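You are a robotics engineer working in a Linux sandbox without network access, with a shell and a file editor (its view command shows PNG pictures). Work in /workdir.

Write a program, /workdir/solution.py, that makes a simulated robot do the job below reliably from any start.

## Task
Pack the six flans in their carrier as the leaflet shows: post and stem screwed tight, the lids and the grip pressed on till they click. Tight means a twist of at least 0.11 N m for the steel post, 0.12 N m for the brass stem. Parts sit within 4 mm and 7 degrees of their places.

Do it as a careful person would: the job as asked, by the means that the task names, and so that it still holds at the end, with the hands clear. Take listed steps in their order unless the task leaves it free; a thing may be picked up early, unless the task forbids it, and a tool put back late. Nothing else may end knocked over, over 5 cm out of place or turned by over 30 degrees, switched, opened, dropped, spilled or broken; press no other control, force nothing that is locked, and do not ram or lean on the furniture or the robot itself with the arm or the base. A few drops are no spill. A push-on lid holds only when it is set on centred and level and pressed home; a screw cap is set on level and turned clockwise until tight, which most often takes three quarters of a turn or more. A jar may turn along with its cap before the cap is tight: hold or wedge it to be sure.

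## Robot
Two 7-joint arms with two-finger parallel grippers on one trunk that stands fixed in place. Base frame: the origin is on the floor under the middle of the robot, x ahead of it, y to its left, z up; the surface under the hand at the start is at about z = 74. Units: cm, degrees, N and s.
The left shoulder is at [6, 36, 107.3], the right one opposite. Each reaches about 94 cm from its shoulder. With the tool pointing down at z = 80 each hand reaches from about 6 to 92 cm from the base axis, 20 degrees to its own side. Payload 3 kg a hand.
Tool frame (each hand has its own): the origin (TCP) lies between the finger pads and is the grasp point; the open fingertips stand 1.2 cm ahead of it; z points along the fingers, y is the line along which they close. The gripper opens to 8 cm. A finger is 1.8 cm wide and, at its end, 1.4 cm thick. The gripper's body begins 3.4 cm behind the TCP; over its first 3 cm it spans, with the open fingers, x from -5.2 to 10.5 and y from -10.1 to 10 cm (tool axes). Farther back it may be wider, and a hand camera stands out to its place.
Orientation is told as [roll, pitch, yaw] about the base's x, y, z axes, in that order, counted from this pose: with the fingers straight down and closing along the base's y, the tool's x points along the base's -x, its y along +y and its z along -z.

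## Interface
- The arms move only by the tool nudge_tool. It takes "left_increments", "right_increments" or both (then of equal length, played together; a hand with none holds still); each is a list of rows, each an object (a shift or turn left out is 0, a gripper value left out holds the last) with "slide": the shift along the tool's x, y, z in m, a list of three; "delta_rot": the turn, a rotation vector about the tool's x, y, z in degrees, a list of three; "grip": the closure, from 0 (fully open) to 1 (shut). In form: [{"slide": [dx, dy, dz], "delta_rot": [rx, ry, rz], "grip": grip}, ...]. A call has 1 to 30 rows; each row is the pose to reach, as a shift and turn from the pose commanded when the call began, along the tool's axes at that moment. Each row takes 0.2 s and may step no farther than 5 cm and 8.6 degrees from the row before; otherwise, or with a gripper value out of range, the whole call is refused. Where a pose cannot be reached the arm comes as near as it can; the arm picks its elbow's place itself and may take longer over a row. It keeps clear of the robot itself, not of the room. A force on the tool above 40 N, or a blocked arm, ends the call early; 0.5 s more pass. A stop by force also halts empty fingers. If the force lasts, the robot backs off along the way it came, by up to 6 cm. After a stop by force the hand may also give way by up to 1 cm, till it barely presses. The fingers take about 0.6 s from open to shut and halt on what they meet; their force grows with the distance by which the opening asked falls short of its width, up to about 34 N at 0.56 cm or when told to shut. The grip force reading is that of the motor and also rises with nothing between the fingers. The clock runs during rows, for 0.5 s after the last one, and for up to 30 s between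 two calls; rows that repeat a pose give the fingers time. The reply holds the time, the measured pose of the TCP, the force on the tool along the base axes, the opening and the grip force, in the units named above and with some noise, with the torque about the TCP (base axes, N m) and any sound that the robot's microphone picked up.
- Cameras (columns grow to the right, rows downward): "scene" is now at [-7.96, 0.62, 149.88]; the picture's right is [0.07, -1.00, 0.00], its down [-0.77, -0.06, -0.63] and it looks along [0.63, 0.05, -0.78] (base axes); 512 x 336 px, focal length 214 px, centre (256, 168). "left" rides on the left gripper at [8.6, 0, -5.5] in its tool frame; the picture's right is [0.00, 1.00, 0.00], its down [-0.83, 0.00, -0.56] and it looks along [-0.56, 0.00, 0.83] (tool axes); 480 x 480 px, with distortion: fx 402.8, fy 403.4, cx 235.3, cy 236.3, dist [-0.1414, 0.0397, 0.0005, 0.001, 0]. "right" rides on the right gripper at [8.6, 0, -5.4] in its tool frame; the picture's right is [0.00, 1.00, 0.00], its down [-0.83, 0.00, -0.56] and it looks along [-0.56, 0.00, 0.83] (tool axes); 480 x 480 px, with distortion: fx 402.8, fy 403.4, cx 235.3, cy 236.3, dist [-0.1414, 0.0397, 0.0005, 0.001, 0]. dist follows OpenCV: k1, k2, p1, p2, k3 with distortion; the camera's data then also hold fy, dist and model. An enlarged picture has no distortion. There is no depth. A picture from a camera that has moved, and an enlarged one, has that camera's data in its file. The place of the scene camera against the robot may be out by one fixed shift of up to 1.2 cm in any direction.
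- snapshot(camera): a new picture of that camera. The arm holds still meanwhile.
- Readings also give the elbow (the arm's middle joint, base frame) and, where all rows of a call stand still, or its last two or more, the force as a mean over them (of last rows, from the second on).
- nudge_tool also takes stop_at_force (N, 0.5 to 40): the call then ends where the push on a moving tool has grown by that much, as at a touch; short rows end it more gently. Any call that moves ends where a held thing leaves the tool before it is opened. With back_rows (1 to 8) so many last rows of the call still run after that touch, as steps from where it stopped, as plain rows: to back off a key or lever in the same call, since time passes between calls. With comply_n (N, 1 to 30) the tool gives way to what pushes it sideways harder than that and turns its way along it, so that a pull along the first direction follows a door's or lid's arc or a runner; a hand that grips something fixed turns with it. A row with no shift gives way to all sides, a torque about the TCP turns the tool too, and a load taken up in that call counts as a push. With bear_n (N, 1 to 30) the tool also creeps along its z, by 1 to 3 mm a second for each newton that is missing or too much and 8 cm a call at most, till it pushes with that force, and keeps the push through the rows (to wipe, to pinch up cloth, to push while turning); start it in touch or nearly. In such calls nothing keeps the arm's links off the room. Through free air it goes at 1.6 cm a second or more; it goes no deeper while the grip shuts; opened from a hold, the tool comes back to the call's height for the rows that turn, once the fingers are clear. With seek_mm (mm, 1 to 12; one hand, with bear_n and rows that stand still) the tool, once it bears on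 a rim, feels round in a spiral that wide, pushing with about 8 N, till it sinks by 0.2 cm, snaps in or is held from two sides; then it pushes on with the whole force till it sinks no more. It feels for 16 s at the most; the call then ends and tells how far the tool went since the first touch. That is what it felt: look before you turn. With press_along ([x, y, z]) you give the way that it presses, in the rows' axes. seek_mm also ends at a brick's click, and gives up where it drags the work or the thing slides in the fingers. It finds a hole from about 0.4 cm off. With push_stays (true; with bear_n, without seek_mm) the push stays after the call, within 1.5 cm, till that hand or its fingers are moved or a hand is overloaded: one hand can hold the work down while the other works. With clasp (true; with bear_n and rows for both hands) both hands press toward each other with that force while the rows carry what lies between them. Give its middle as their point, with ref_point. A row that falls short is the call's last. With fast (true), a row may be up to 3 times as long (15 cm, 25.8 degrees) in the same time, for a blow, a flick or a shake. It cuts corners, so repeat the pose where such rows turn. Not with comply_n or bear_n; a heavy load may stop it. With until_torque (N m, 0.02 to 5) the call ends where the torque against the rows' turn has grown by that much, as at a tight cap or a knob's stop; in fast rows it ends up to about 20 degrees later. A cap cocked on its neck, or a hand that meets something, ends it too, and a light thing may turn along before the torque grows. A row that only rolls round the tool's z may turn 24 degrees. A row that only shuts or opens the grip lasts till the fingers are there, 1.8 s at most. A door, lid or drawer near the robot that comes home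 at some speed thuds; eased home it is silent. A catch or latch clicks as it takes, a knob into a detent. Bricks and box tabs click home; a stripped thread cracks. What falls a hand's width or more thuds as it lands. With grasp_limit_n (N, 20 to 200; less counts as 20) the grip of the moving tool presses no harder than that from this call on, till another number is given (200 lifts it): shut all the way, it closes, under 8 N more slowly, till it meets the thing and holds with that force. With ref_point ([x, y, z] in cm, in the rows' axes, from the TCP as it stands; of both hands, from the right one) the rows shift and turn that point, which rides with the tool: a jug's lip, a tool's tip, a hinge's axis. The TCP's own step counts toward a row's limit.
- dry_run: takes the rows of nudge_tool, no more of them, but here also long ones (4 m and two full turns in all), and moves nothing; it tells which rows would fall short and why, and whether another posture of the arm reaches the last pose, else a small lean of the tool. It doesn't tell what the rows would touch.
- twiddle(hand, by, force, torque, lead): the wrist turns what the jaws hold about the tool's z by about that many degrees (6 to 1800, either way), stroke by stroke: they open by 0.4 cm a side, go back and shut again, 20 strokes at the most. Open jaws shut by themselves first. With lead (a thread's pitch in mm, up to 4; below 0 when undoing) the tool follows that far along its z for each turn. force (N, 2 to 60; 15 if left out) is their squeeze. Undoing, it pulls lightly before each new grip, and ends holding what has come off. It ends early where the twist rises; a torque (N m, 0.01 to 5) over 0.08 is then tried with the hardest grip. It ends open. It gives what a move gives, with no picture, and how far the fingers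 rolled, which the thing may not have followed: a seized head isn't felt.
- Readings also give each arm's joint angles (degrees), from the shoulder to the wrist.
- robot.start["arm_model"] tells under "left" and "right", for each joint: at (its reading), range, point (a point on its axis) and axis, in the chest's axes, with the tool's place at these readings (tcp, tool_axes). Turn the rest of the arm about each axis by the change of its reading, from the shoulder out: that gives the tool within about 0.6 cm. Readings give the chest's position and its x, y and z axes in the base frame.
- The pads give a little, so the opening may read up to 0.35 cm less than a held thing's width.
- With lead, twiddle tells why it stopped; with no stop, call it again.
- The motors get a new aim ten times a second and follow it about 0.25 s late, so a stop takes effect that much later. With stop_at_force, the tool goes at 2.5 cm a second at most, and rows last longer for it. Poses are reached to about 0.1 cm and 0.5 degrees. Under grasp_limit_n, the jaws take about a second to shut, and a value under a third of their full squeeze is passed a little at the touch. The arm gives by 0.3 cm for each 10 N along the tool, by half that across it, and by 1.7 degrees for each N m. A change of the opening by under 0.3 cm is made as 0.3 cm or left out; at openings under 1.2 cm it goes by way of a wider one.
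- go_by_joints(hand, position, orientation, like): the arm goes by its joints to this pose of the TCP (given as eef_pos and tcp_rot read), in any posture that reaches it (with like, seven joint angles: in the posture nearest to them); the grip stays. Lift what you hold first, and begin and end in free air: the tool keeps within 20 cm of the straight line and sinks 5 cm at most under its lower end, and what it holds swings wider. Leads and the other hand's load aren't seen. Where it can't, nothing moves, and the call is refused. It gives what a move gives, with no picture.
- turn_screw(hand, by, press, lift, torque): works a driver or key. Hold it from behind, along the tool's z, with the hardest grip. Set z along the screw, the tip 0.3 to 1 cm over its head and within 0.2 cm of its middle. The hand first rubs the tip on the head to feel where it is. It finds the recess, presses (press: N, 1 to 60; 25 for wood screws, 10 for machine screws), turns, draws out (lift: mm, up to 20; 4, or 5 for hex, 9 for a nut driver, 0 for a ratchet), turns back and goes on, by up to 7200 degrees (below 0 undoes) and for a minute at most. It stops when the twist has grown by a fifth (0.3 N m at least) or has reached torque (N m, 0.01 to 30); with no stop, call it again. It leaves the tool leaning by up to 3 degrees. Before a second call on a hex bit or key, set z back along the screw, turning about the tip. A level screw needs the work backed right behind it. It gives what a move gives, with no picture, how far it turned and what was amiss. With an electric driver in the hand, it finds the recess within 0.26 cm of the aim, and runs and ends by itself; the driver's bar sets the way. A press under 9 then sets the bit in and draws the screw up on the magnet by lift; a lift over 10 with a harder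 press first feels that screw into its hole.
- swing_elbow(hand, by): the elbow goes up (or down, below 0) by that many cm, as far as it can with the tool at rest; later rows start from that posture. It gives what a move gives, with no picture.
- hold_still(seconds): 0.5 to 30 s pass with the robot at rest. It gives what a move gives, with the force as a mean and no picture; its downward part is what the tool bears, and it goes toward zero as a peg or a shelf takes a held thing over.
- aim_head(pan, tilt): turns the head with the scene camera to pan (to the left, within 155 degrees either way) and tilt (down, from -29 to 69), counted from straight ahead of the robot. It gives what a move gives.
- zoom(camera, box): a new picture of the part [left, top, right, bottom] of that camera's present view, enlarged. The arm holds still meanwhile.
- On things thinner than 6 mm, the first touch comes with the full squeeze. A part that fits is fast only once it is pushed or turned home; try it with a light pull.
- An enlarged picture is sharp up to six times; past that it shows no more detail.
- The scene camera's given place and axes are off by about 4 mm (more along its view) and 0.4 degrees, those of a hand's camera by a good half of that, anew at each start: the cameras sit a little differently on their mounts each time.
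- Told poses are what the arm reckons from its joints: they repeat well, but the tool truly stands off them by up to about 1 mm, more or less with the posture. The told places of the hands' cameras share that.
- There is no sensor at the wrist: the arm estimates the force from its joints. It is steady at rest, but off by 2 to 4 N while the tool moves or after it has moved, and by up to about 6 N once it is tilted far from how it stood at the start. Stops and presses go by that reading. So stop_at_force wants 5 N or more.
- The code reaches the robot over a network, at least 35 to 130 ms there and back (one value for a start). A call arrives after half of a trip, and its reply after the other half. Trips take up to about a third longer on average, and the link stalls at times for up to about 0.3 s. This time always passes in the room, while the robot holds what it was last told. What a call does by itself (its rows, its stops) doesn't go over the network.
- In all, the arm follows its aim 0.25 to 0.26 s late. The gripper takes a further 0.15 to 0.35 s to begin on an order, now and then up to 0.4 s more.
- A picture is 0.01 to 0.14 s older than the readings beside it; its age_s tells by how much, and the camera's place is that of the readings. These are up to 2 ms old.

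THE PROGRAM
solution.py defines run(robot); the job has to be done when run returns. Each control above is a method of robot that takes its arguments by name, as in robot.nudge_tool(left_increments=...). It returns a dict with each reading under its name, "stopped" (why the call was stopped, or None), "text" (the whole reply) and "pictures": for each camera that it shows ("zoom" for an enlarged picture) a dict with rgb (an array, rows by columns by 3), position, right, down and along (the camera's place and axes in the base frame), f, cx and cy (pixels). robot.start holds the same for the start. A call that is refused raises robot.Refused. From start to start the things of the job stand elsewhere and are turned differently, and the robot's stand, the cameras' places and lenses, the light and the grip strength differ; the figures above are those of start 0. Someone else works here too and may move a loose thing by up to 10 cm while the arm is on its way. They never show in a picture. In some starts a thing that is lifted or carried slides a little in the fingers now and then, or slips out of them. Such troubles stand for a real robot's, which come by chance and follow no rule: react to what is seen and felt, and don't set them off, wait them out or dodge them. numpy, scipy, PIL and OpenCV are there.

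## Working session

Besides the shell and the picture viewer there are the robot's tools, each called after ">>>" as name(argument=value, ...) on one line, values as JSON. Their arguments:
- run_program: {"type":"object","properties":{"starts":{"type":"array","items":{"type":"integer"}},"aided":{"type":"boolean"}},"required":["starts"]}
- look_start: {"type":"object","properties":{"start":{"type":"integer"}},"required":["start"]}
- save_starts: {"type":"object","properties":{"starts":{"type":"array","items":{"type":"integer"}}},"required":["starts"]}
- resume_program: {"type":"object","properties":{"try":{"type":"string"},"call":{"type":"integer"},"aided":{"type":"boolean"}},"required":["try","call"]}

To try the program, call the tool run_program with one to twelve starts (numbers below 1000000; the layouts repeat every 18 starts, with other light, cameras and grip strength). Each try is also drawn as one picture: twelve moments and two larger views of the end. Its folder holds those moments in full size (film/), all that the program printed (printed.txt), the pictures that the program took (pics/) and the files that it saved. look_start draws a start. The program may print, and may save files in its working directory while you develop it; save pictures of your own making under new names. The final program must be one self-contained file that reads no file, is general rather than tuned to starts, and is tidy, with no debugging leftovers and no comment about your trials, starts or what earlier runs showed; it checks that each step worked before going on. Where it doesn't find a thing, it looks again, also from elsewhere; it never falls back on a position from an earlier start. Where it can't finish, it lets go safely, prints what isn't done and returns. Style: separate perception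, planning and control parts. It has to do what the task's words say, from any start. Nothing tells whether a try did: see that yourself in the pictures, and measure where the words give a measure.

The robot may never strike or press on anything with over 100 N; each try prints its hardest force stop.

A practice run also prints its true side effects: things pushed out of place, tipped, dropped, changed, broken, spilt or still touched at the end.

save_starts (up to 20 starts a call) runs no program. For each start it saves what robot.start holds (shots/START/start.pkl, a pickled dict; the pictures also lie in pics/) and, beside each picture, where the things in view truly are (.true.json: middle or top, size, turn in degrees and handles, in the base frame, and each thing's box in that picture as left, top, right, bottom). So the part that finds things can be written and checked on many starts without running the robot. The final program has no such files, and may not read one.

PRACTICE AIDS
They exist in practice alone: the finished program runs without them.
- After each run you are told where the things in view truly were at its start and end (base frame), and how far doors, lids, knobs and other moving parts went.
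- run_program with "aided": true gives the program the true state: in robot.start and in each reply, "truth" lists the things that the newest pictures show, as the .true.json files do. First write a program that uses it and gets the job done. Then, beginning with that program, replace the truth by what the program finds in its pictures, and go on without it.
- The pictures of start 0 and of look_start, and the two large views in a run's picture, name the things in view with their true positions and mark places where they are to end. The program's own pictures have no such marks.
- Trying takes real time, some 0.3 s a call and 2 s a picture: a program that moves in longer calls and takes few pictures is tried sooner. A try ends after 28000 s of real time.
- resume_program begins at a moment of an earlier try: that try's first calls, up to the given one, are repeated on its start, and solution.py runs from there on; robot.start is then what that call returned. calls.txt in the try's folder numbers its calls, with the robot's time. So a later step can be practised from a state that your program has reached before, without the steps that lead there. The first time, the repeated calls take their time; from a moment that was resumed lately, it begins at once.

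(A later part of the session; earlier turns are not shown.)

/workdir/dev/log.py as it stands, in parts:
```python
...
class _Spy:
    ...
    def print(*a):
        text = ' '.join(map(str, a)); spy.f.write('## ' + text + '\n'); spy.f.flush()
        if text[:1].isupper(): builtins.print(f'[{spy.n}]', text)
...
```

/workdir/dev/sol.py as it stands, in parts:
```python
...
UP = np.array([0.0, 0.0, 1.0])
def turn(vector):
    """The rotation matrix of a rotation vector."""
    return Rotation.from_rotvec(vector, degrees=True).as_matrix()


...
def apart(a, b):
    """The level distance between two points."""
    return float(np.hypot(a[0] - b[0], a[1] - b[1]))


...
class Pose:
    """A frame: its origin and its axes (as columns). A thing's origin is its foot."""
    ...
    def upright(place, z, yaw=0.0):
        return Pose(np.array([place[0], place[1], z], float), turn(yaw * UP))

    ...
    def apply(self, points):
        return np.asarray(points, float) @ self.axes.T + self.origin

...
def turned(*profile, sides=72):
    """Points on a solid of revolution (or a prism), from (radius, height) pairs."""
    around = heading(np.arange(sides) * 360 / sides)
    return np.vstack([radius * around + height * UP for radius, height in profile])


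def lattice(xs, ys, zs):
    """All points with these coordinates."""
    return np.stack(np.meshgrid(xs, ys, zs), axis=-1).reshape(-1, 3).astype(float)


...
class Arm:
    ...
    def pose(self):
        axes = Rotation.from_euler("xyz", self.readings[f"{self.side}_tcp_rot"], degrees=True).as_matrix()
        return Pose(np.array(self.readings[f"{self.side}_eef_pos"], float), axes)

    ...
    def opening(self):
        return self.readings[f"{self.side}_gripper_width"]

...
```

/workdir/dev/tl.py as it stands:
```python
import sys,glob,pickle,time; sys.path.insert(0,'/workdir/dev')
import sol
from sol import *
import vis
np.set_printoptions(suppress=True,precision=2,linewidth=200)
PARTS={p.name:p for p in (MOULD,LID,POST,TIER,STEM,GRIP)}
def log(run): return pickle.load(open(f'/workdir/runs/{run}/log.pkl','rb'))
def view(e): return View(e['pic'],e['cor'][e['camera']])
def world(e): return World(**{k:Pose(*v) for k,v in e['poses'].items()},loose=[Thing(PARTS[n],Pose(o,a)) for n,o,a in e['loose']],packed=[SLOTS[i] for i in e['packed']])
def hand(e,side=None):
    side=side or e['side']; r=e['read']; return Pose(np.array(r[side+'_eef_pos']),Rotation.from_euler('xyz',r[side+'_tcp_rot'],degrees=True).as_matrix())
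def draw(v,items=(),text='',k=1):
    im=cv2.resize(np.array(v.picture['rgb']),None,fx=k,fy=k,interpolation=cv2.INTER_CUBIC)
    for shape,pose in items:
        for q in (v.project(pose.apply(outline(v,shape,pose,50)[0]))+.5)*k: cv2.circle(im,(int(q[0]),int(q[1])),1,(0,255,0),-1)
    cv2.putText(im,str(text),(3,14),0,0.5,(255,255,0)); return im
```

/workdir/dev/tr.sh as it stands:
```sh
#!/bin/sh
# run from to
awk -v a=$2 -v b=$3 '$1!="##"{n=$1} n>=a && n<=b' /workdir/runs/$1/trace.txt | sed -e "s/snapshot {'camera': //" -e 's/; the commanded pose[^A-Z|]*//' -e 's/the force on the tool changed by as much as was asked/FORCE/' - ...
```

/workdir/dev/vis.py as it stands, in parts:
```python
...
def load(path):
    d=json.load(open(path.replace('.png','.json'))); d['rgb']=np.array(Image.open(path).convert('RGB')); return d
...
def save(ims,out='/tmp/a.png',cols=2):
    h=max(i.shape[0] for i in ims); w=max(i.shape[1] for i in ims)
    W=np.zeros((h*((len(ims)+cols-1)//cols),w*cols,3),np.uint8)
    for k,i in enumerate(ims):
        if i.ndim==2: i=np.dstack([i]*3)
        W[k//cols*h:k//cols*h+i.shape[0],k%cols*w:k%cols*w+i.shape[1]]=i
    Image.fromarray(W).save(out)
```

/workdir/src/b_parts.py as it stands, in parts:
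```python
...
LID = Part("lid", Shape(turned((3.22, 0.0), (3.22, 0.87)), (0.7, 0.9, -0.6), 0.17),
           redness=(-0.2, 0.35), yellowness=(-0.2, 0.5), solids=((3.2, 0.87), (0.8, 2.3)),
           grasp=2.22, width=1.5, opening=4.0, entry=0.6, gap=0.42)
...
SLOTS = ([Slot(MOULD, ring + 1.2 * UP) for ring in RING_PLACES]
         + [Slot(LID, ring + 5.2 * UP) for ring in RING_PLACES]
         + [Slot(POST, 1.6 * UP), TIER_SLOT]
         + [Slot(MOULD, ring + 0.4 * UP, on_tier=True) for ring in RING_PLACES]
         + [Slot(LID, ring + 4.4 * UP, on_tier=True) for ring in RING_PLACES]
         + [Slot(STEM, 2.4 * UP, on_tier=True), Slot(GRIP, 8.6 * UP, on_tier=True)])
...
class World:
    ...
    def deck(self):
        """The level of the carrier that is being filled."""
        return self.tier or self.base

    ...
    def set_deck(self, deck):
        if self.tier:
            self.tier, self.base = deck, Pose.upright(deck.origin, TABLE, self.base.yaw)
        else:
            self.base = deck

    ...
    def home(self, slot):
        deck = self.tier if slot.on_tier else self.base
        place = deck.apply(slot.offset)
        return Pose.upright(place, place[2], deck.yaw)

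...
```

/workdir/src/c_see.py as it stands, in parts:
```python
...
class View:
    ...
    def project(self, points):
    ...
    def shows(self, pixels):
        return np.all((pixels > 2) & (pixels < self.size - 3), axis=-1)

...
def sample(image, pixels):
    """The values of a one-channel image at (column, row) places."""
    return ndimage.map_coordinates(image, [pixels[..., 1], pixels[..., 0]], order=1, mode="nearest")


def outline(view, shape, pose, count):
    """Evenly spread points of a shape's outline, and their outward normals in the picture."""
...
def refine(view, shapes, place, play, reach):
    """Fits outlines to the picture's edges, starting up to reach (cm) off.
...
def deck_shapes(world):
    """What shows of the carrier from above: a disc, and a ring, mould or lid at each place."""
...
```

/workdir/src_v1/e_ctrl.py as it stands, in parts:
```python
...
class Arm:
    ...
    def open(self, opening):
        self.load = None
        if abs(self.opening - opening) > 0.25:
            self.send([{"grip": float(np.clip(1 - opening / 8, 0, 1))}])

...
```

```bash
cd /workdir && ls runs | tr '\n' ' ' && nproc && df -h /workdir | tail -1 && cat dev/t8.py dev/vis.py && dev/tr.sh $(ls runs | grep '^014' | head -1) 45 110 170
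```

```text
002_start0 003_start0 004_start0 005_start0 006_start0 007_start0 008_start0 009_start0 010_start1 010_start15 010_start5 011_start20 011_start21 011_start22 011_start24 011_start25 011_start26 011_start27 011_start28 011_start29 011_start30 011_start31 011_start32 012_start20 012_start21 012_start22 013_start21 013_start22 013_start23 013_start24 013_start25 013_start26 013_start27 013_start28 013_start29 013_start30 014_start21 014_start23 014_start26 014_start28 014_start33 014_start34 014_start35 014_start36 014_start37 014_start38 014_start39 014_start40 2
/dev/vda        252G  4.0G   78G   5% /
exec(open('dev/tl.py').read())
MID={'flan mould':2.3,'lid':1.15,'steel post':5.15,'upper tier':1.2,'brass stem':3.65,'wooden grip':1.6}
res={}; rng=np.random.default_rng(0)
for run in sorted(sum((glob.glob('runs/'+a) for a in sys.argv[1:]),[])):
  for e in log(run[5:]):
    if e['load'] and e['camera']!='scene':
        v=view(e); p=PARTS[e['load'][0]]; H=hand(e); hold=Pose(*e['load'][1:])
        T=[t for t in e['truth'] if t['name'].split()[-1]==p.name.split()[-1]]
        t=min(T,key=lambda t:np.linalg.norm(H.origin-t['centre']),default=None)
        if not t or np.linalg.norm(H.origin-t['centre'])>4: continue
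        true=H.inverse().apply(t['centre'])
        for sl in (0,rng.uniform(0.3,1.5)):
            f=find_between_fingers(v,H,p,(H@hold).shifted(sl*UP),np.arange(-0.4,2.4,0.05))
            res.setdefault((p.name,sl>0),[]).append((H.inverse()@f).apply([0,0,MID[p.name]])-true if f else np.full(3,np.nan))
for k,r in res.items():
    r=np.array(r); print(k,len(r),'none',np.isnan(r[:,0]).sum(),np.nanmean(r,0),np.nanstd(r,0),np.nanmax(np.abs(r),0))
import numpy as np, cv2, json
from PIL import Image
def load(path):
    d=json.load(open(path.replace('.png','.json'))); d['rgb']=np.array(Image.open(path).convert('RGB')); return d
def proj(d,P):
    A=np.array([d['right'],d['down'],d['along']]); v=(np.asarray(P,float)-d['position'])@A.T
    x=v[...,0]/v[...,2]; y=v[...,1]/v[...,2]
    if 'dist' in d:
        k1,k2,p1,p2,k3=d['dist']; r=x*x+y*y; g=1+r*(k1+r*(k2+r*k3))
        x,y=x*g+2*p1*x*y+p2*(r+2*x*x), y*g+p1*(r+2*y*y)+2*p2*x*y
    return np.stack([d['f']*x+d['cx'],d.get('fy',d['f'])*y+d['cy']],-1)
def rect(d,o,ex,ey,half,n=800,grid=1.0):
    t=(np.arange(n)-n/2)/n*2*half
    P=np.array(o)+t[None,:,None]*np.array(ex)-t[:,None,None]*np.array(ey)
    u=proj(d,P).astype(np.float32)-0.5
    im=cv2.remap(d['rgb'],u[...,0],u[...,1],cv2.INTER_CUBIC)
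    if grid:
      for g in np.arange(-int(half/grid),int(half/grid)+1)*grid:
        k=int(round(n/2+g/half*n/2))
        if 0<=k<n:
            im[k,::4]=(0,255,0); im[::4,k]=(0,255,0)
            cv2.putText(im,'%g'%round(g,2),(k+2,12),0,0.4,(255,255,0)); cv2.putText(im,'%g'%round(-g+(o[2] if ey[2]==1 else 0),2),(2,k-2),0,0.4,(255,255,0))
    return im
def side(d,o,half,n=800,grid=0.5):
    v=np.array(o)-d['position']; v[2]=0; v/=np.linalg.norm(v)
    return rect(d,o,[v[1],-v[0],0],[0,0,1],half,n,grid)
def top(d,o,half,n=800,grid=1.0): return rect(d,o,[1,0,0],[0,1,0],half,n,grid)
def save(ims,out='/tmp/a.png',cols=2):
    h=max(i.shape[0] for i in ims); w=max(i.shape[1] for i in ims)
    W=np.zeros((h*((len(ims)+cols-1)//cols),w*cols,3),np.uint8)
    for k,i in enumerate(ims):
        if i.ndim==2: i=np.dstack([i]*3)
        W[k//cols*h:k//cols*h+i.shape[0],k%cols*w:k%cols*w+i.shape[1]]=i
    Image.fromarray(W).save(out)
45 t65.2 n R 3 p[69.88,-4.08,87.02] r[-0.3,0.1,150.0] F[-1.2,0.1,-1.5] w5.61 HELD mould [-0.03 0.01 -1.22] tilt1
46 t67.2 n R 6 p[54.62,-5.11,86.93] r[-0.1,-0.4,145.5] F[-1.4,0.6,-1.1] w5.61 HELD mould [ 0.01 0.01 -1.23] tilt1
47 t67.2 'right'}
48 t68.5 n R 2 p[60.3,-5.49,87.02] r[0.0,-0.3,146.0] F[-3.0,-0.2,-0.9] w5.61 HELD mould [-0.01 0.01 -1.32] tilt0
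49 t69.6 n R 3 p[60.3,-5.44,80.8] r[0.0,-0.3,145.5] F[-2.4,0.4,-0.4] w5.61 HELD mould [ 0.02 -0.03 -1.3 ] tilt0
50 t69.6 'right'}
51 t70.5 n R 1 p[60.22,-5.48,80.47] r[0.1,-0.3,145.5] F[-2.2,0.0,-1.0] w5.61 HELD mould [-0. 0.03 -1.27] tilt0
52 t72.9 n {saf5.0} R 10 p[60.25,-5.48,78.76] r[0.0,-0.1,145.8] F[-2.7,0.1,0.3] w5.61 | stopped in row 9: FORCEHELD mould [-0.05 -0.01 -1.26] tilt0
## flan mould gap 0.06
53 t73.8 n R 1g p[60.25,-5.48,78.76] r[0.0,-0.1,145.8] F[-2.6,0.1,0.5] w6.91
54 t74.8 n R 2 p[60.22,-5.53,82.17] r[0.0,-0.1,145.9] F[-1.4,-0.6,-1.8] w6.91
55 t76.0 n R 3 p[60.24,-5.54,91.12] r[-0.1,-0.1,145.9] F[-1.3,0.0,-0.1] w6.91
56 t76.9 n R 2 p[54.7,-5.03,90.88] r[-0.1,0.0,145.8] F[0.9,0.3,0.1] w6.91
57 t76.9 'right'}
## shows [1.] 0.01
58 t78.3 n R 1g p[54.68,-5.04,90.88] r[0.0,-0.1,145.8] F[0.9,0.7,0.1] w8.0
59 t82.9 n R 19 p[68.47,-20.5,90.95] r[-0.2,-0.2,10.1] F[-0.7,-0.2,1.1] w8.0
60 t83.8 n R 2 p[68.5,-20.49,84.69] r[-0.2,0.0,10.2] F[-1.1,-0.3,1.2] w8.0
61 t83.8 'right'}
62 t84.9 n R 2 p[68.37,-20.45,80.54] r[0.3,0.0,9.8] F[0.3,-0.1,0.1] w8.0
63 t85.6 n R 1 p[68.48,-20.65,80.58] r[-0.1,0.2,10.1] F[-0.7,0.4,0.3] w8.0
64 t85.6 'right'}
65 t87.5 n {saf6.0} R 6 p[68.47,-20.54,77.59] r[0.0,0.1,10.1] F[-1.0,-1.4,0.1] w8.0
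66 t89.6 n {lim20.0} R 1g p[68.49,-20.54,77.59] r[0.0,0.1,10.1] F[-0.9,-1.4,-0.1] w5.58 HELD mould [-0.1 -0.04 -1.29] tilt0
67 t90.8 n R 3 p[68.48,-20.63,80.16] r[0.0,0.1,10.1] F[-0.2,0.6,-2.0] w5.58 HELD mould [-0.07 0.04 -1.26] tilt0
68 t90.8 'right'}
69 t92.0 n R 3 p[68.43,-20.52,86.94] r[0.1,-0.1,9.6] F[0.1,-0.1,-0.1] w5.58 HELD mould [-0.14 -0.06 -1.24] tilt0
70 t94.0 n R 7 p[54.57,-5.22,86.97] r[-0.1,-0.2,-23.9] F[-0.1,-1.8,-1.7] w5.58 HELD mould [-0.08 -0.01 -1.27] tilt0
71 t94.0 'right'}
72 t95.3 n R 2 p[52.36,0.01,87.02] r[-0.1,-0.1,-24.0] F[0.1,-0.6,-1.4] w5.58 HELD mould [-0.09 0.06 -1.32] tilt0
73 t96.7 n R 3 p[52.27,-0.05,80.83] r[0.1,-0.4,-24.4] F[-0.5,-0.7,-0.6] w5.58 HELD mould [-0.09 0.01 -1.23] tilt0
74 t96.7 'right'}
75 t97.5 n R 1 p[52.35,-0.04,80.47] r[0.1,-0.3,-24.4] F[-1.2,-0.7,-0.2] w5.58 HELD mould [-0.07 0.01 -1.27] tilt0
76 t100.0 n {saf5.0} R 10 p[52.33,-0.03,78.78] r[0.1,-0.3,-24.4] F[-0.7,-0.2,-0.7] w5.58 | stopped in row 10: FORCEHELD mould [-0.14 -0.03 -1.28] tilt0
## flan mould gap 0.08
77 t101.0 n R 1g p[52.33,-0.03,78.77] r[0.1,-0.3,-24.4] F[-0.6,-0.2,-0.8] w6.88
78 t102.0 n R 2 p[52.31,-0.07,82.16] r[0.0,0.0,-24.3] F[-0.8,-1.0,-1.2] w6.88
79 t103.2 n R 3 p[52.28,-0.05,91.05] r[0.0,0.0,-24.3] F[-0.4,2.1,0.7] w6.88
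80 t104.2 n R 2 p[54.69,-5.06,91.02] r[0.1,0.1,-24.3] F[-1.2,1.3,0.2] w6.88
81 t104.2 'right'}
## shows [1.] 0.01
82 t105.5 n R 1g p[54.68,-5.06,91.0] r[0.0,0.0,-24.3] F[-0.9,0.9,0.1] w7.97
83 t108.5 n R 12 p[40.59,-25.9,91.05] r[-0.2,-0.2,60.4] F[-1.4,1.2,0.4] w7.97
84 t109.5 n R 2 p[40.68,-25.97,84.61] r[0.2,0.3,59.8] F[0.1,0.2,0.7] w7.97
85 t109.5 'right'}
86 t110.5 n R 2 p[40.48,-25.93,80.6] r[-0.3,0.1,59.8] F[-0.9,0.4,0.5] w7.97
87 t110.5 'right'}
88 t112.6 n {saf6.0} R 7 p[40.51,-25.85,77.57] r[0.2,0.0,59.9] F[0.4,-0.2,1.4] w7.97
89 t114.5 n {lim20.0} R 1g p[40.5,-25.87,77.56] r[0.2,0.0,59.9] F[0.5,-0.2,1.3] w5.61 HELD mould [-0.03 -0.02 -1.26] tilt0
90 t115.7 n R 3 p[40.57,-25.96,80.12] r[0.2,0.0,59.8] F[-0.2,-0.7,-2.2] w5.61 HELD mould [-0.02 -0.05 -1.32] tilt0
91 t115.7 'right'}
92 t116.9 n R 3 p[40.52,-25.95,86.99] r[-0.3,0.0,60.2] F[-0.3,-0.5,-2.2] w5.61 HELD mould [-0.05 -0. -1.29] tilt0
93 t119.3 n R 9 p[54.73,-5.14,87.05] r[0.1,-0.3,55.4] F[-2.7,-1.7,-1.3] w5.61 HELD mould [-0.07 -0.01 -1.25] tilt0
94 t119.3 'right'}
95 t120.5 n R 2 p[51.47,-9.57,87.05] r[0.1,-0.4,55.4] F[-0.6,-0.7,-0.7] w5.61 HELD mould [-0.02 -0.04 -1.25] tilt0
96 t121.7 n R 3 p[51.5,-9.69,80.8] r[-0.1,0.2,55.4] F[-0.8,1.1,-1.1] w5.61 HELD mould [-0.09 -0.06 -1.3 ] tilt0
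97 t121.7 'right'}
98 t122.5 n R 1 p[51.52,-9.61,80.55] r[0.1,-0.3,55.9] F[-0.5,0.5,-0.1] w5.61 HELD mould [-0.09 -0.04 -1.25] tilt0
99 t125.0 n {saf5.0} R 10 p[51.53,-9.62,78.8] r[0.0,-0.4,55.5] F[-1.4,-1.1,0.5] w5.61 | stopped in row 9: FORCEHELD mould [-0.09 -0.02 -1.3 ] tilt0
## flan mould gap 0.07
100 t126.1 n R 1g p[51.53,-9.62,78.79] r[0.0,-0.4,55.6] F[-1.2,-0.9,0.0] w6.91
101 t127.1 n R 2 p[51.51,-9.56,82.17] r[0.0,-0.4,55.5] F[-0.1,-1.1,-0.4] w6.91
102 t128.2 n R 3 p[51.48,-9.53,91.03] r[0.0,-0.4,55.5] F[-0.3,0.5,-2.3] w6.91
103 t129.2 n R 2 p[54.7,-5.04,90.92] r[-0.1,0.3,55.5] F[-2.2,-0.5,0.4] w6.91
104 t129.2 'right'}
## shows [0.79] 0.06
105 t131.7 n R 1g p[54.7,-5.05,90.94] r[-0.2,0.1,55.5] F[-2.0,-0.6,0.2] w4.0
106 t134.3 n R 10 p[50.9,-42.74,90.91] r[0.3,-0.2,39.9] F[-0.2,0.7,0.0] w4.0
107 t135.2 n R 2 p[50.9,-42.66,83.28] r[-0.3,0.3,39.9] F[-1.7,0.0,0.1] w4.0
108 t135.2 'right'}
109 t136.3 n R 2 p[50.82,-42.75,78.31] r[0.1,0.0,40.4] F[-1.5,0.6,0.9] w4.0
110 t137.0 n R 1 p[50.96,-42.63,78.28] r[0.2,0.0,39.9] F[-1.7,-0.6,0.5] w4.0
```

```bash
cd /workdir && cat > dev/t9.py <<'EOF'
exec(open('dev/tl.py').read())
L=log('014_start33'); ims=[]
for e in L:
    if e['load'] and e['stack'][-3:]==['seat','sight_load','look']:
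        w=world(e); v=view(e)
        ims.append(cv2.resize(draw(v,[(s,w.deck) for s in deck_shapes(w)],f"{e['n']} {e['load'][0]}"),(360,360),interpolation=cv2.INTER_AREA))
vis.save(ims,cols=4)
EOF
python dev/t9.py
```

```text
(no output)
```

View /tmp/a.png

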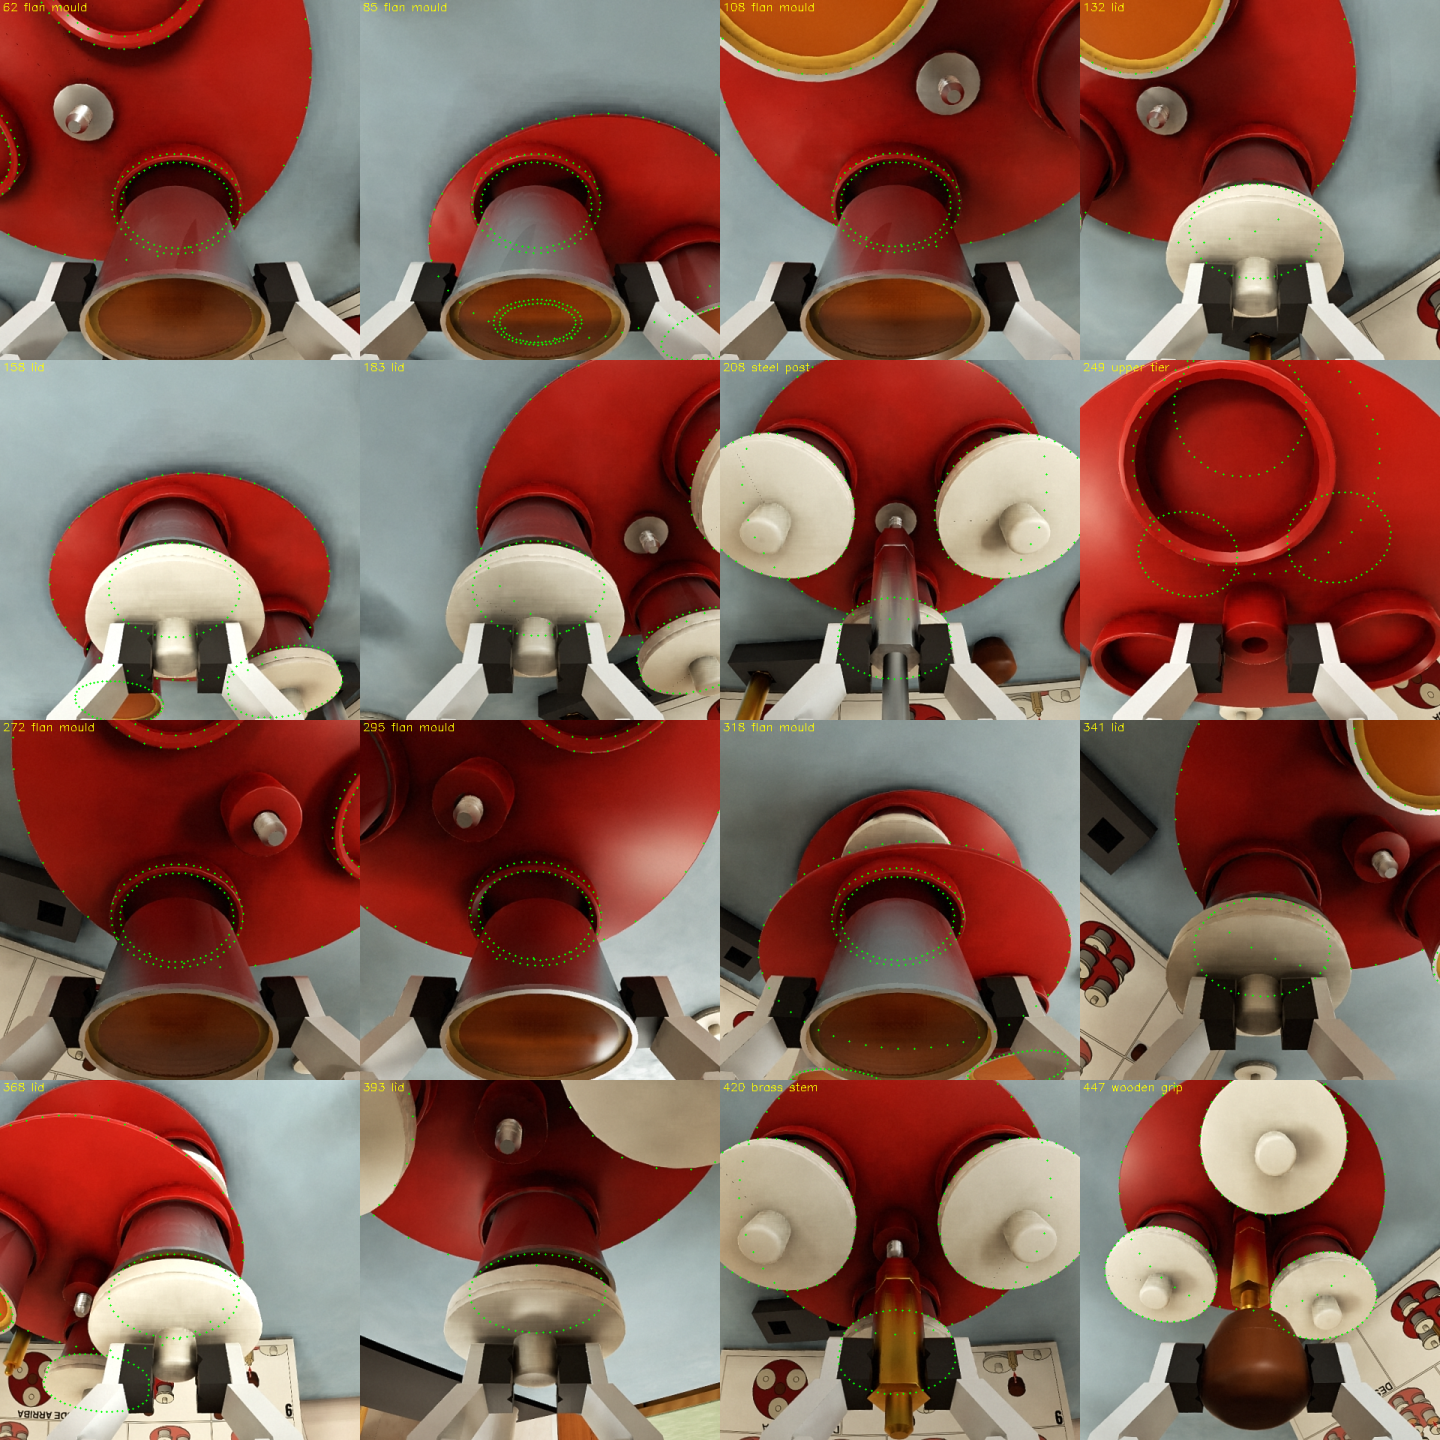

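```bash
cd /workdir && cat > dev/t9.py <<'EOF'
exec(open('dev/tl.py').read())
R={}
for run in sorted(glob.glob('runs/014*')):
    L=log(run[5:]); last=None
    for i,e in enumerate(L[:-1]):
        if 'sight_deck' in e['stack'] and 'check' in e['stack']: last=e
        if e['load'] and 'sight_deck' in e['stack'] and last:
            a,b=world(e).deck,world(L[i+1]).deck
            slot=SLOTS[len(e['packed'])]
            d=world(L[i+1]).home(slot).origin-world(e).home(slot).origin
            R.setdefault((last['side']==e['side'],'tier' in e['poses']),[]).append(np.hypot(*d[:2]))
for k,v in R.items(): print('same arm, upper',k,len(v),np.percentile(v,[50,90,99,100]))
EOF
python dev/t9.py
```

```text
same arm, upper (True, False) 49 [0.05 0.1  0.17 0.21]
same arm, upper (False, False) 23 [0.09 0.21 0.28 0.29]
same arm, upper (False, True) 31 [0.13 0.19 0.26 0.27]
same arm, upper (True, True) 45 [0.06 0.16 0.29 0.33]
```

```bash
cd /workdir && cat > dev/t9.py <<'EOF'
exec(open('dev/tl.py').read())
MID={'flan mould':2.3,'lid':1.15,'steel post':5.15,'upper tier':1.2,'brass stem':3.65,'wooden grip':1.6}
def hide(v,clouds):
    m=np.ones(v.size[::-1],np.uint8); m[:3]=m[-3:]=0; m[:,:3]=m[:,-3:]=0
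    for c in clouds:
        h=cv2.convexHull(v.project(c).astype(np.int32)); cv2.fillConvexPoly(m,h,0); cv2.polylines(m,[h],True,0,12)
    v.shows=lambda px: sample(m,px)>0
R={}; ims=[]
for run in sorted(glob.glob('runs/014*')):
    L=log(run[5:]); prior=None
    for i,e in enumerate(L[:-1]):
        if e['load'] and 'pick' in e['stack']: prior=world(e)
        if e['load'] and e['stack'][-3:]==['seat','sight_load','look'] and e['load'][0]!='upper tier':
            w=world(e); v=view(e); p=PARTS[e['load'][0]]; H=hand(e); hold=Pose(*e['load'][1:]); slot=SLOTS[len(e['packed'])]
            T=e['truth']; t=min([t for t in T if t['name'].split()[-1]==p.name.split()[-1]],key=lambda t:np.linalg.norm(H.origin-t['centre']),default=None)
            d=[t for t in T if ('tier' if slot.on_tier else 'base') in t['name']]
            if not t or not d or np.linalg.norm(H.origin-t['centre'])>4: continue
            home=w.home(slot).origin
            if p is LID:
                ts=np.array(min([t for t in T if 'mould' in t['name']],key=lambda t:np.linalg.norm(home-[0,0,2]-t['centre']))['centre'])
            else:
                ts=min((np.array(d[0]['centre'])+turn((d[0]['yaw']+k)*UP)@slot.offset for k in range(0,360,30)),key=lambda q:apart(q,home))
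            if apart(ts,home)>1: continue
            el=(H@hold).apply([0,0,MID[p.name]])
            err=lambda s: np.hypot(*((el-s)-(np.array(t['centre'])-ts))[:2])
            op=e['read'][e['side']+'_gripper_width']
            hide(v,[(H@hold).apply(turned(*[(r,z) for r,h in p.solids for z in (0,h)])),H.apply(lattice([-1,1],[-op/2-2.5,op/2+2.5],[-1.2,3.0]))])
            pd=Pose.upright(prior.deck.origin,prior.deck.z,prior.deck.yaw)
            def place(val): return Pose(pd.origin+val[:3],turn(val[3:])@pd.axes)
            tl=1.0 if slot.on_tier else 0.01
            f=refine(v,deck_shapes(w),place,[0.15,0.15,0.03,tl,tl,0.5],0.45)
            a=err(prior.home(slot).origin); b=err(home); w2=replace(prior); w2.set_deck(f.pose); c=err(w2.home(slot).origin)
            vis_=np.array([v.shows(v.project(f.pose.apply(outline(v,s,f.pose,120)[0]))).mean() for s in deck_shapes(w)])
            R.setdefault((p.name,slot.on_tier),[]).append((a,b,c,f.support.sum()/vis_.sum()))
for k,v in R.items():
    v=np.array(v); print(k,len(v),'prior',np.percentile(v[:,0],[50,90,100]),'sighted',np.percentile(v[:,1],[50,90,100]),'hover',np.percentile(v[:,2],[50,90,100]),'sup',np.percentile(v[:,3],[0,10,50]))
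EOF
time python dev/t9.py
```

```text
('flan mould', False) 36 prior [0.1  0.18 0.22] sighted [0.07 0.11 0.17] hover [0.07 0.15 0.23] sup [0.57 0.68 0.77]
('lid', False) 29 prior [0.1  0.26 0.33] sighted [0.09 0.15 0.21] hover [0.11 0.23 0.24] sup [0.4  0.7  0.88]
('steel post', False) 12 prior [0.13 0.21 0.25] sighted [0.07 0.11 0.16] hover [0.05 0.12 0.13] sup [0.64 0.73 0.78]
('flan mould', True) 31 prior [0.11 0.19 0.47] sighted [0.1  0.2  0.34] hover [0.12 0.19 0.61] sup [0.26 0.33 0.8 ]
('lid', True) 26 prior [0.12 0.25 0.31] sighted [0.11 0.23 0.29] hover [0.14 0.21 0.22] sup [0.67 0.71 0.9 ]
('brass stem', True) 9 prior [0.15 0.27 0.31] sighted [0.09 0.11 0.12] hover [0.08 0.11 0.12] sup [0.61 0.62 0.82]
('wooden grip', True) 9 prior [0.14 0.19 0.22] sighted [0.11 0.17 0.18] hover [0.11 0.17 0.18] sup [0.66 0.7  0.82]
real	0m6.248s
user	0m6.161s
sys	0m0.280s
```

```bash
cd /workdir && grep -H -E "left the tool|slipped|slid in|isn't where|isn't under" runs/01[1-4]*/trace.txt | sed -e 's/runs\///; s/\/trace.txt//' -e 's/; the commanded pose[^A-Z|]*//' -e 's/, /,/g' | cut -c1-290
```

```text
012_start20:## MISHAP the flan mould isn't where it was
012_start22:102 t135.9 n  R 3 p[60.59,9.9,85.18] r[0.0,-0.1,90.0] F[-0.2,0.0,0.2] w0.0 | stopped in row 3 (right hand): the held thing left the toolMOVED white flan lid by>=2.5 to [60.6,10.0,75.1] yaw107.0 tilt0
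012_start22:## MISHAP the lid slipped out of the fingers
012_start22:## MISHAP the holder isn't where it was
012_start22:## MISHAP the holder isn't where it was
012_start22:## MISHAP the holder isn't where it was
013_start22:## MISHAP the flan mould isn't where it was
013_start28:261 t498.9 n  R 20 p[47.83,-2.44,95.38] r[-0.3,0.4,90.4] F[-0.2,-1.4,1.0] w4.4 | heard: thud | stopped in row 16 (right hand): the held thing left the toolMOVED filled flan mould by>=8.8 to [44.8,-6.0,76.3] yaw103.0 tilt0
013_start28:## MISHAP the flan mould slipped out of the fingers
014_start23:46 t69.3 n  R 7 p[68.9,4.78,87.02] r[-0.2,-7.6,50.3] F[3.2,-2.4,-1.2] w4.14 | stopped in row 7 (right hand): the held thing left the tool
014_start23:## Setback: the flan mould slipped out of the fingers.
014_start23:## Setback: the flan mould isn't where it was.
014_start23:344 t583.5 n  R 3 p[67.96,-37.29,80.14] r[0.1,-3.7,40.3] F[2.2,-1.9,2.7] w5.08 | stopped in row 3 (right hand): the held thing left the tool
014_start23:## Setback: the right arm was stopped: stopped in row 3 (right hand): the held thing left the tool
014_start23:## Setback: the flan mould slipped out of the fingers.
014_start28:224 t403.0 n  L 10 p[45.44,9.64,90.61] r[0.2,-0.4,-12.9] F[1.9,2.2,0.3] w0.0 | stopped in row 10 (left hand): the held thing left the tool
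014_start28:## Setback: the upper tier slipped out of the fingers.
014_start34:## Setback: the wooden grip isn't where it was.
014_start35:## Setback: the steel post isn't where it was.
014_start36:49 t68.3 n  R 2 p[57.62,6.41,86.86] r[0.3,-0.2,41.7] F[0.9,-1.7,-1.1] w5.04 | stopped in row 2 (right hand): the held thing left the toolMOVED filled flan mould by>=9.8 to [57.4,0.6,77.8] yaw57.0 tilt83
014_start36:## Setback: the right arm was stopped: stopped in row 2 (right hand): the held thing left the tool
014_start36:## Setback: the flan mould slipped out of the fingers.
014_start39:## Setback: the steel post slipped out of the fingers.
```

```bash
cd /workdir && cat > dev/t9.py <<'EOF'
exec(open('dev/tl.py').read())
ims=[]
for r in ('014_start23','014_start28','014_start36'):
    T=pickle.load(open(f'runs/{r}/end.pkl','rb'))
    for t in T:
        if t['tilt']>10:
            print(r,t)
            c=np.array(t['centre']); L=[e for e in log(r) if e['camera']!='scene' and any(np.linalg.norm(c-q['centre'])<0.5 for q in e['truth'])]
            L.sort(key=lambda e:np.abs(view(e).project(c)-240).max())
            for e in L[:3]: ims.append(draw(view(e),[],f"{r} {e['n']}"))
vis.save(ims,cols=3)
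EOF
python dev/t9.py
```

```text
014_start23 {'name': 'filled flan mould', 'centre': [75.3, -3.3, 76.5], 'size': [5.7, 5.7, 4.6], 'yaw': 128.0, 'tilt': 82, 'foot_top_z': [72.2, 80.8]}
014_start28 {'name': 'upper flan tier', 'centre': [55.1, 14.6, 79.1], 'size': [17.8, 17.8, 2.4], 'yaw': -59.0, 'tilt': 27, 'foot_top_z': [72.3, 85.8]}
014_start36 {'name': 'filled flan mould', 'centre': [57.9, 0.0, 77.7], 'size': [5.7, 5.7, 4.6], 'yaw': 46.0, 'tilt': 82, 'foot_top_z': [74.1, 81.3]}
```

View /tmp/a.png

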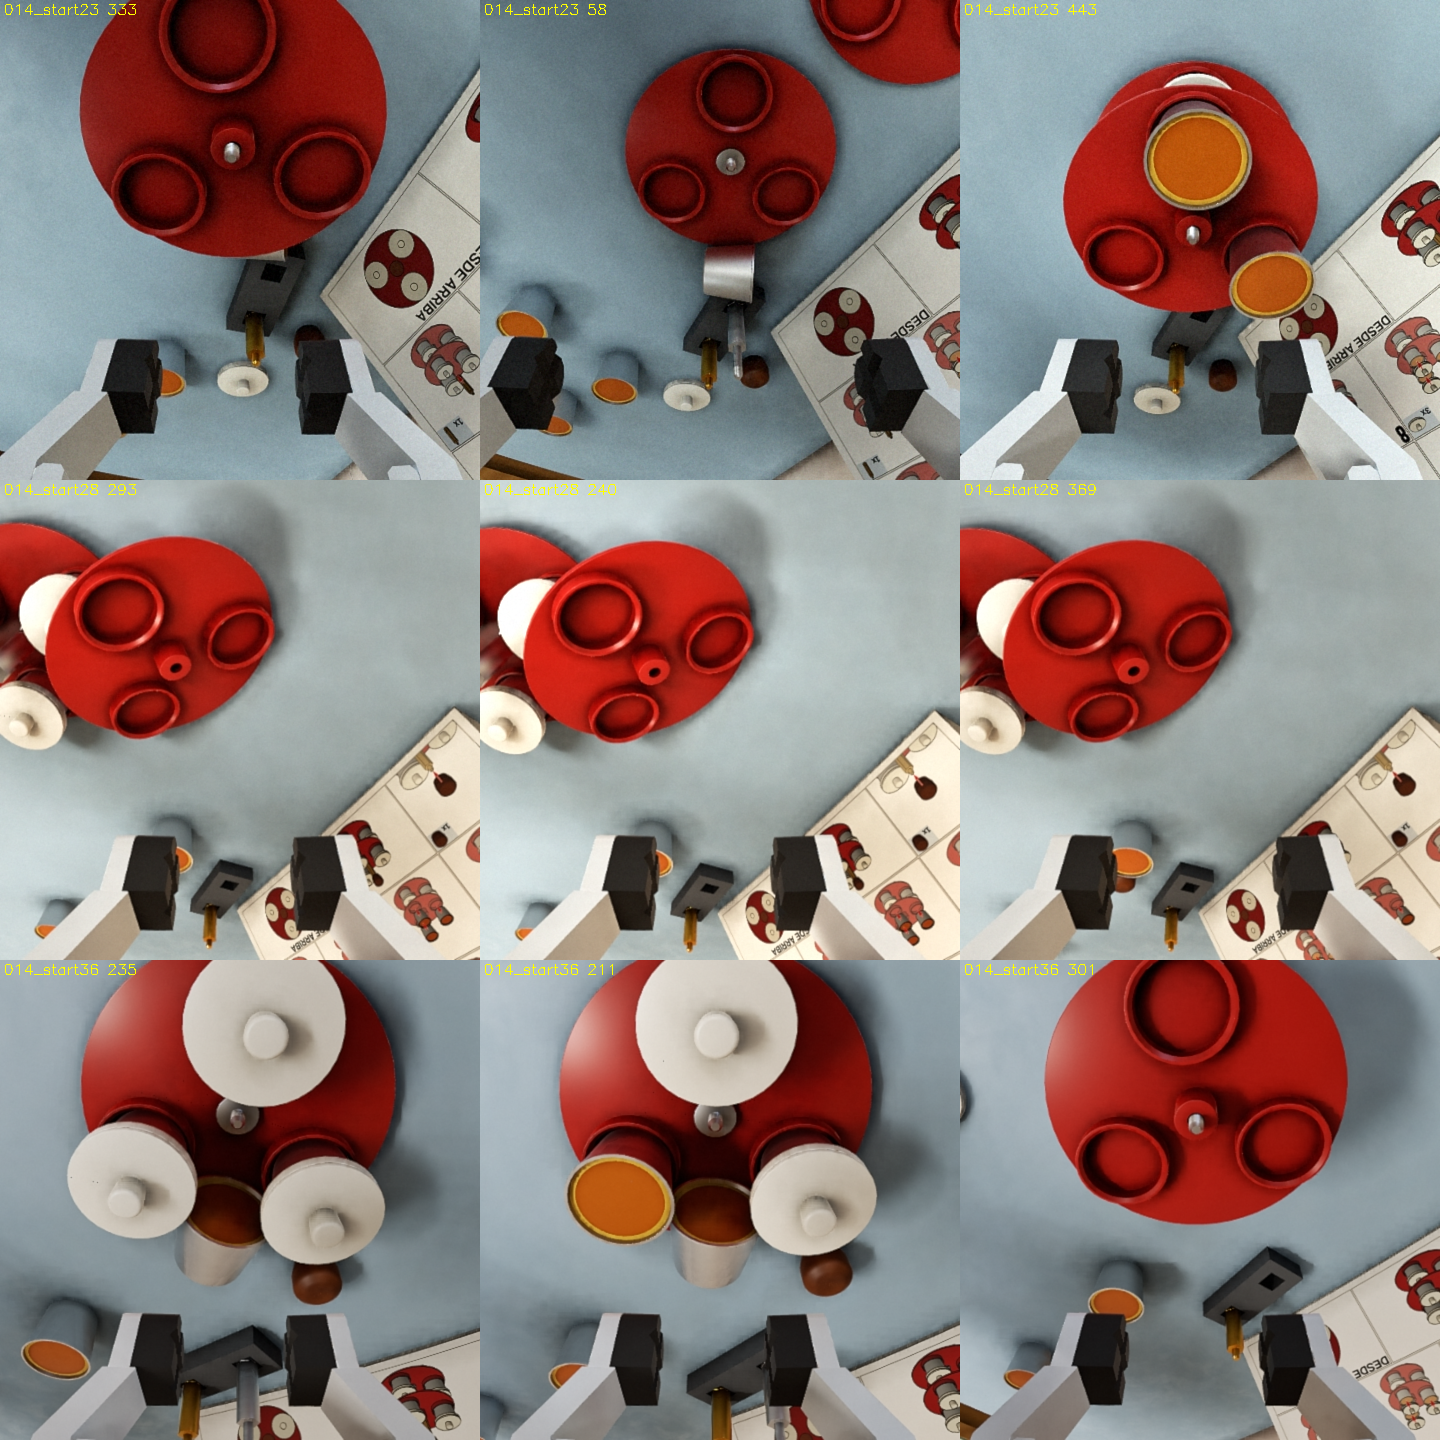

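```bash
cd /workdir && for r in runs/014*; do echo -n "${r##*start}: "; grep -E '^## .* gap|^## Seek' $r/trace.txt | sed -e 's/## //; s/flan mould/M/; s/ gap//; s/lid/L/; s/steel post/P/; s/upper tier/T/; s/brass stem/S/; s/wooden grip/G/; s/ //g' | tr '\n' ' '; echo; done; python dev/t8.py '014*'; grep -h SLID runs/01[1-4]*/printed.txt | cut -c1-150 | head -30
```

```text
21: M0.06 M0.08 M0.07 L0.21 L0.11 L0.11 P0.52 T-0.01 M-0.02 M-0.23 M-0.5 L-0.03 L0.2 L0.1 S0.51 G0.7 
23: M0.06 M0.06 M0.09 L0.19 L0.13 L0.14 P0.52 T3.42 SeekT0.14 M-0.03 M-0.23 
26: M-0.0 M-0.03 M0.04 L0.16 L0.17 L0.13 P0.89 SeekP0.5 T3.22 SeekT-0.07 M-0.05 M-0.23 M-0.36 L0.13 L0.21 L0.12 S0.65 G0.12 
28: M0.21 M0.18 M-0.0 L0.13 L0.23 L0.17 P0.53 
33: M0.06 M0.04 M0.07 L0.2 L0.19 L0.17 P0.5 T1.86 SeekT0.06 M-0.07 M-0.32 M-0.35 L0.24 L0.13 L0.03 S0.52 G0.89 SeekG0.25 
34: M0.1 M0.13 M0.05 L0.32 L0.21 L0.15 P0.39 T0.09 M-0.05 M-0.3 M-0.37 L0.19 L0.16 L0.21 S0.77 G1.01 SeekG0.18 
35: M0.11 M0.03 M0.05 L0.19 L0.15 L0.16 P0.5 T3.35 SeekT0.1 M-0.01 M-0.18 M-0.34 L0.21 L0.31 L0.07 S0.56 G1.18 SeekG0.32 
36: M0.03 M0.06 M0.06 L0.21 L0.13 L0.13 P0.47 T2.3 SeekT0.17 M-0.11 M-0.37 
37: M0.05 M0.12 M0.07 L0.18 L0.18 L0.23 P0.52 T0.15 M-0.17 M-0.29 M-0.41 L0.24 L0.18 L0.17 S0.49 G0.17 
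38: M0.09 M-0.02 M0.06 L0.14 L0.2 L0.14 P0.5 T2.26 SeekT-0.0 M-0.02 M-0.03 M0.13 L0.19 L0.07 L0.54 SeekL-0.25 S0.5 G0.23 
39: M-0.02 M0.09 M-0.18 L0.19 L0.22 L0.16 P0.51 T1.19 SeekT0.13 M-0.15 M-0.14 M0.34 L0.11 L0.25 L0.41 S0.5 G-0.01 
40: M0.07 M0.06 M0.06 L0.17 L0.16 L0.13 P0.48 T0.11 M-0.04 M-0.26 M-0.32 L0.09 L0.14 L0.52 SeekL-0.28 S0.55 G0.09 
('flan mould', False) 204 none 0 [-0.    0.    0.05] [0.08 0.05 0.08] [0.45 0.18 0.4 ]
('flan mould', True) 204 none 1 [-0.01  0.    0.05] [0.08 0.05 0.08] [0.45 0.18 0.4 ]
('lid', False) 165 none 0 [ 0.05 -0.03  0.04] [0.05 0.05 0.05] [0.25 0.18 0.21]
('lid', True) 165 none 0 [ 0.05 -0.03  0.04] [0.05 0.05 0.05] [0.25 0.18 0.21]
('steel post', False) 36 none 9 [ 0.06  0.03 -0.56] [0.07 0.1  0.61] [0.25 0.2  1.57]
('steel post', True) 36 none 9 [0.07 0.03 0.05] [0.07 0.09 0.71] [0.24 0.19 1.36]
('upper tier', False) 23 none 0 [ 0.03 -0.03  0.06] [0.05 0.06 0.05] [0.13 0.15 0.15]
('upper tier', True) 23 none 0 [ 0.03 -0.03  0.06] [0.05 0.06 0.05] [0.13 0.15 0.15]
('brass stem', False) 27 none 0 [ 0.06  0.03 -0.92] [0.05 0.07 0.7 ] [0.17 0.18 1.76]
('brass stem', True) 27 none 1 [ 0.07  0.03 -0.55] [0.05 0.07 0.77] [0.18 0.18 1.66]
('wooden grip', False) 32 none 0 [ 0.11  0.01 -0.  ] [0.09 0.06 0.09] [0.3  0.15 0.27]
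('wooden grip', True) 32 none 0 [ 0.11  0.01 -0.  ] [0.09 0.06 0.09] [0.3  0.15 0.27]
[355 t582.3] SLID white flan lid [-0.07 -0.07 -1.13  0.04] -> [-0.1   0.01 -1.06  0.34]
[259 t493.4] SLID filled flan mould [ 0.05 -0.05 -1.29  0.02] -> [ 0.07 -0.03 -3.22  0.01]
[337 t607.0] SLID white flan lid [-0.01 -0.01 -1.16  0.42] -> [-0.02 -0.01 -1.17  0.18]
[46 t89.2] SLID filled flan mould [-0.37 -0.14 -1.27  0.09] -> [-0.4  -0.13 -0.58  0.13]
[329 t519.3] SLID white flan lid [ 0.01 -0.02 -1.05  0.02] -> [-0.04 -0.01 -1.1   0.25]
[247 t406.1] SLID upper flan tier [ 0.04 -0.02 -1.6   0.  ] -> [ 0.02  0.04 -1.91  0.02]
[364 t560.9] SLID white flan lid [-0.01 -0.01 -1.17  0.83] -> [-0.07  0.03 -1.57  0.82]
[372 t569.8] SLID white flan lid [-0.07 -0.03 -1.62  0.76] -> [-0.1   0.02 -1.56  0.48]
[396 t602.1] SLID white flan lid [-0.35  0.05 -1.15  1.19] -> [-0.36  0.04 -1.19  0.88]
[372 t594.1] SLID white flan lid [-0.05  0.01 -1.05  0.16] -> [-0.05 -0.02 -1.07  0.39]
[426 t658.6] SLID white flan lid [-0.53  0.02 -1.34  1.64] -> [-0.47  0.04 -1.28  1.36]
[379 t569.1] SLID white flan lid [-0.11  0.07 -1.08  0.04] -> [-0.1   0.04 -1.06  0.35]
[321 t495.7] SLID filled flan mould [-0.96  0.02 -2.46  1.93] -> [-0.93  0.01 -2.48  1.68]
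[322 t498.2] SLID filled flan mould [-0.93  0.01 -2.48  1.68] -> [-0.98 -0.01 -2.37  1.38]
[400 t609.2] SLID white flan lid [-0.03 -0.06 -1.19  0.39] -> [-0.07  0.02 -1.21  0.1 ]
[196 t259.9] SLID steel post [ 0.05 -0.04 -1.79  0.06] -> [-0.02  0.03 -4.1   0.01]
```

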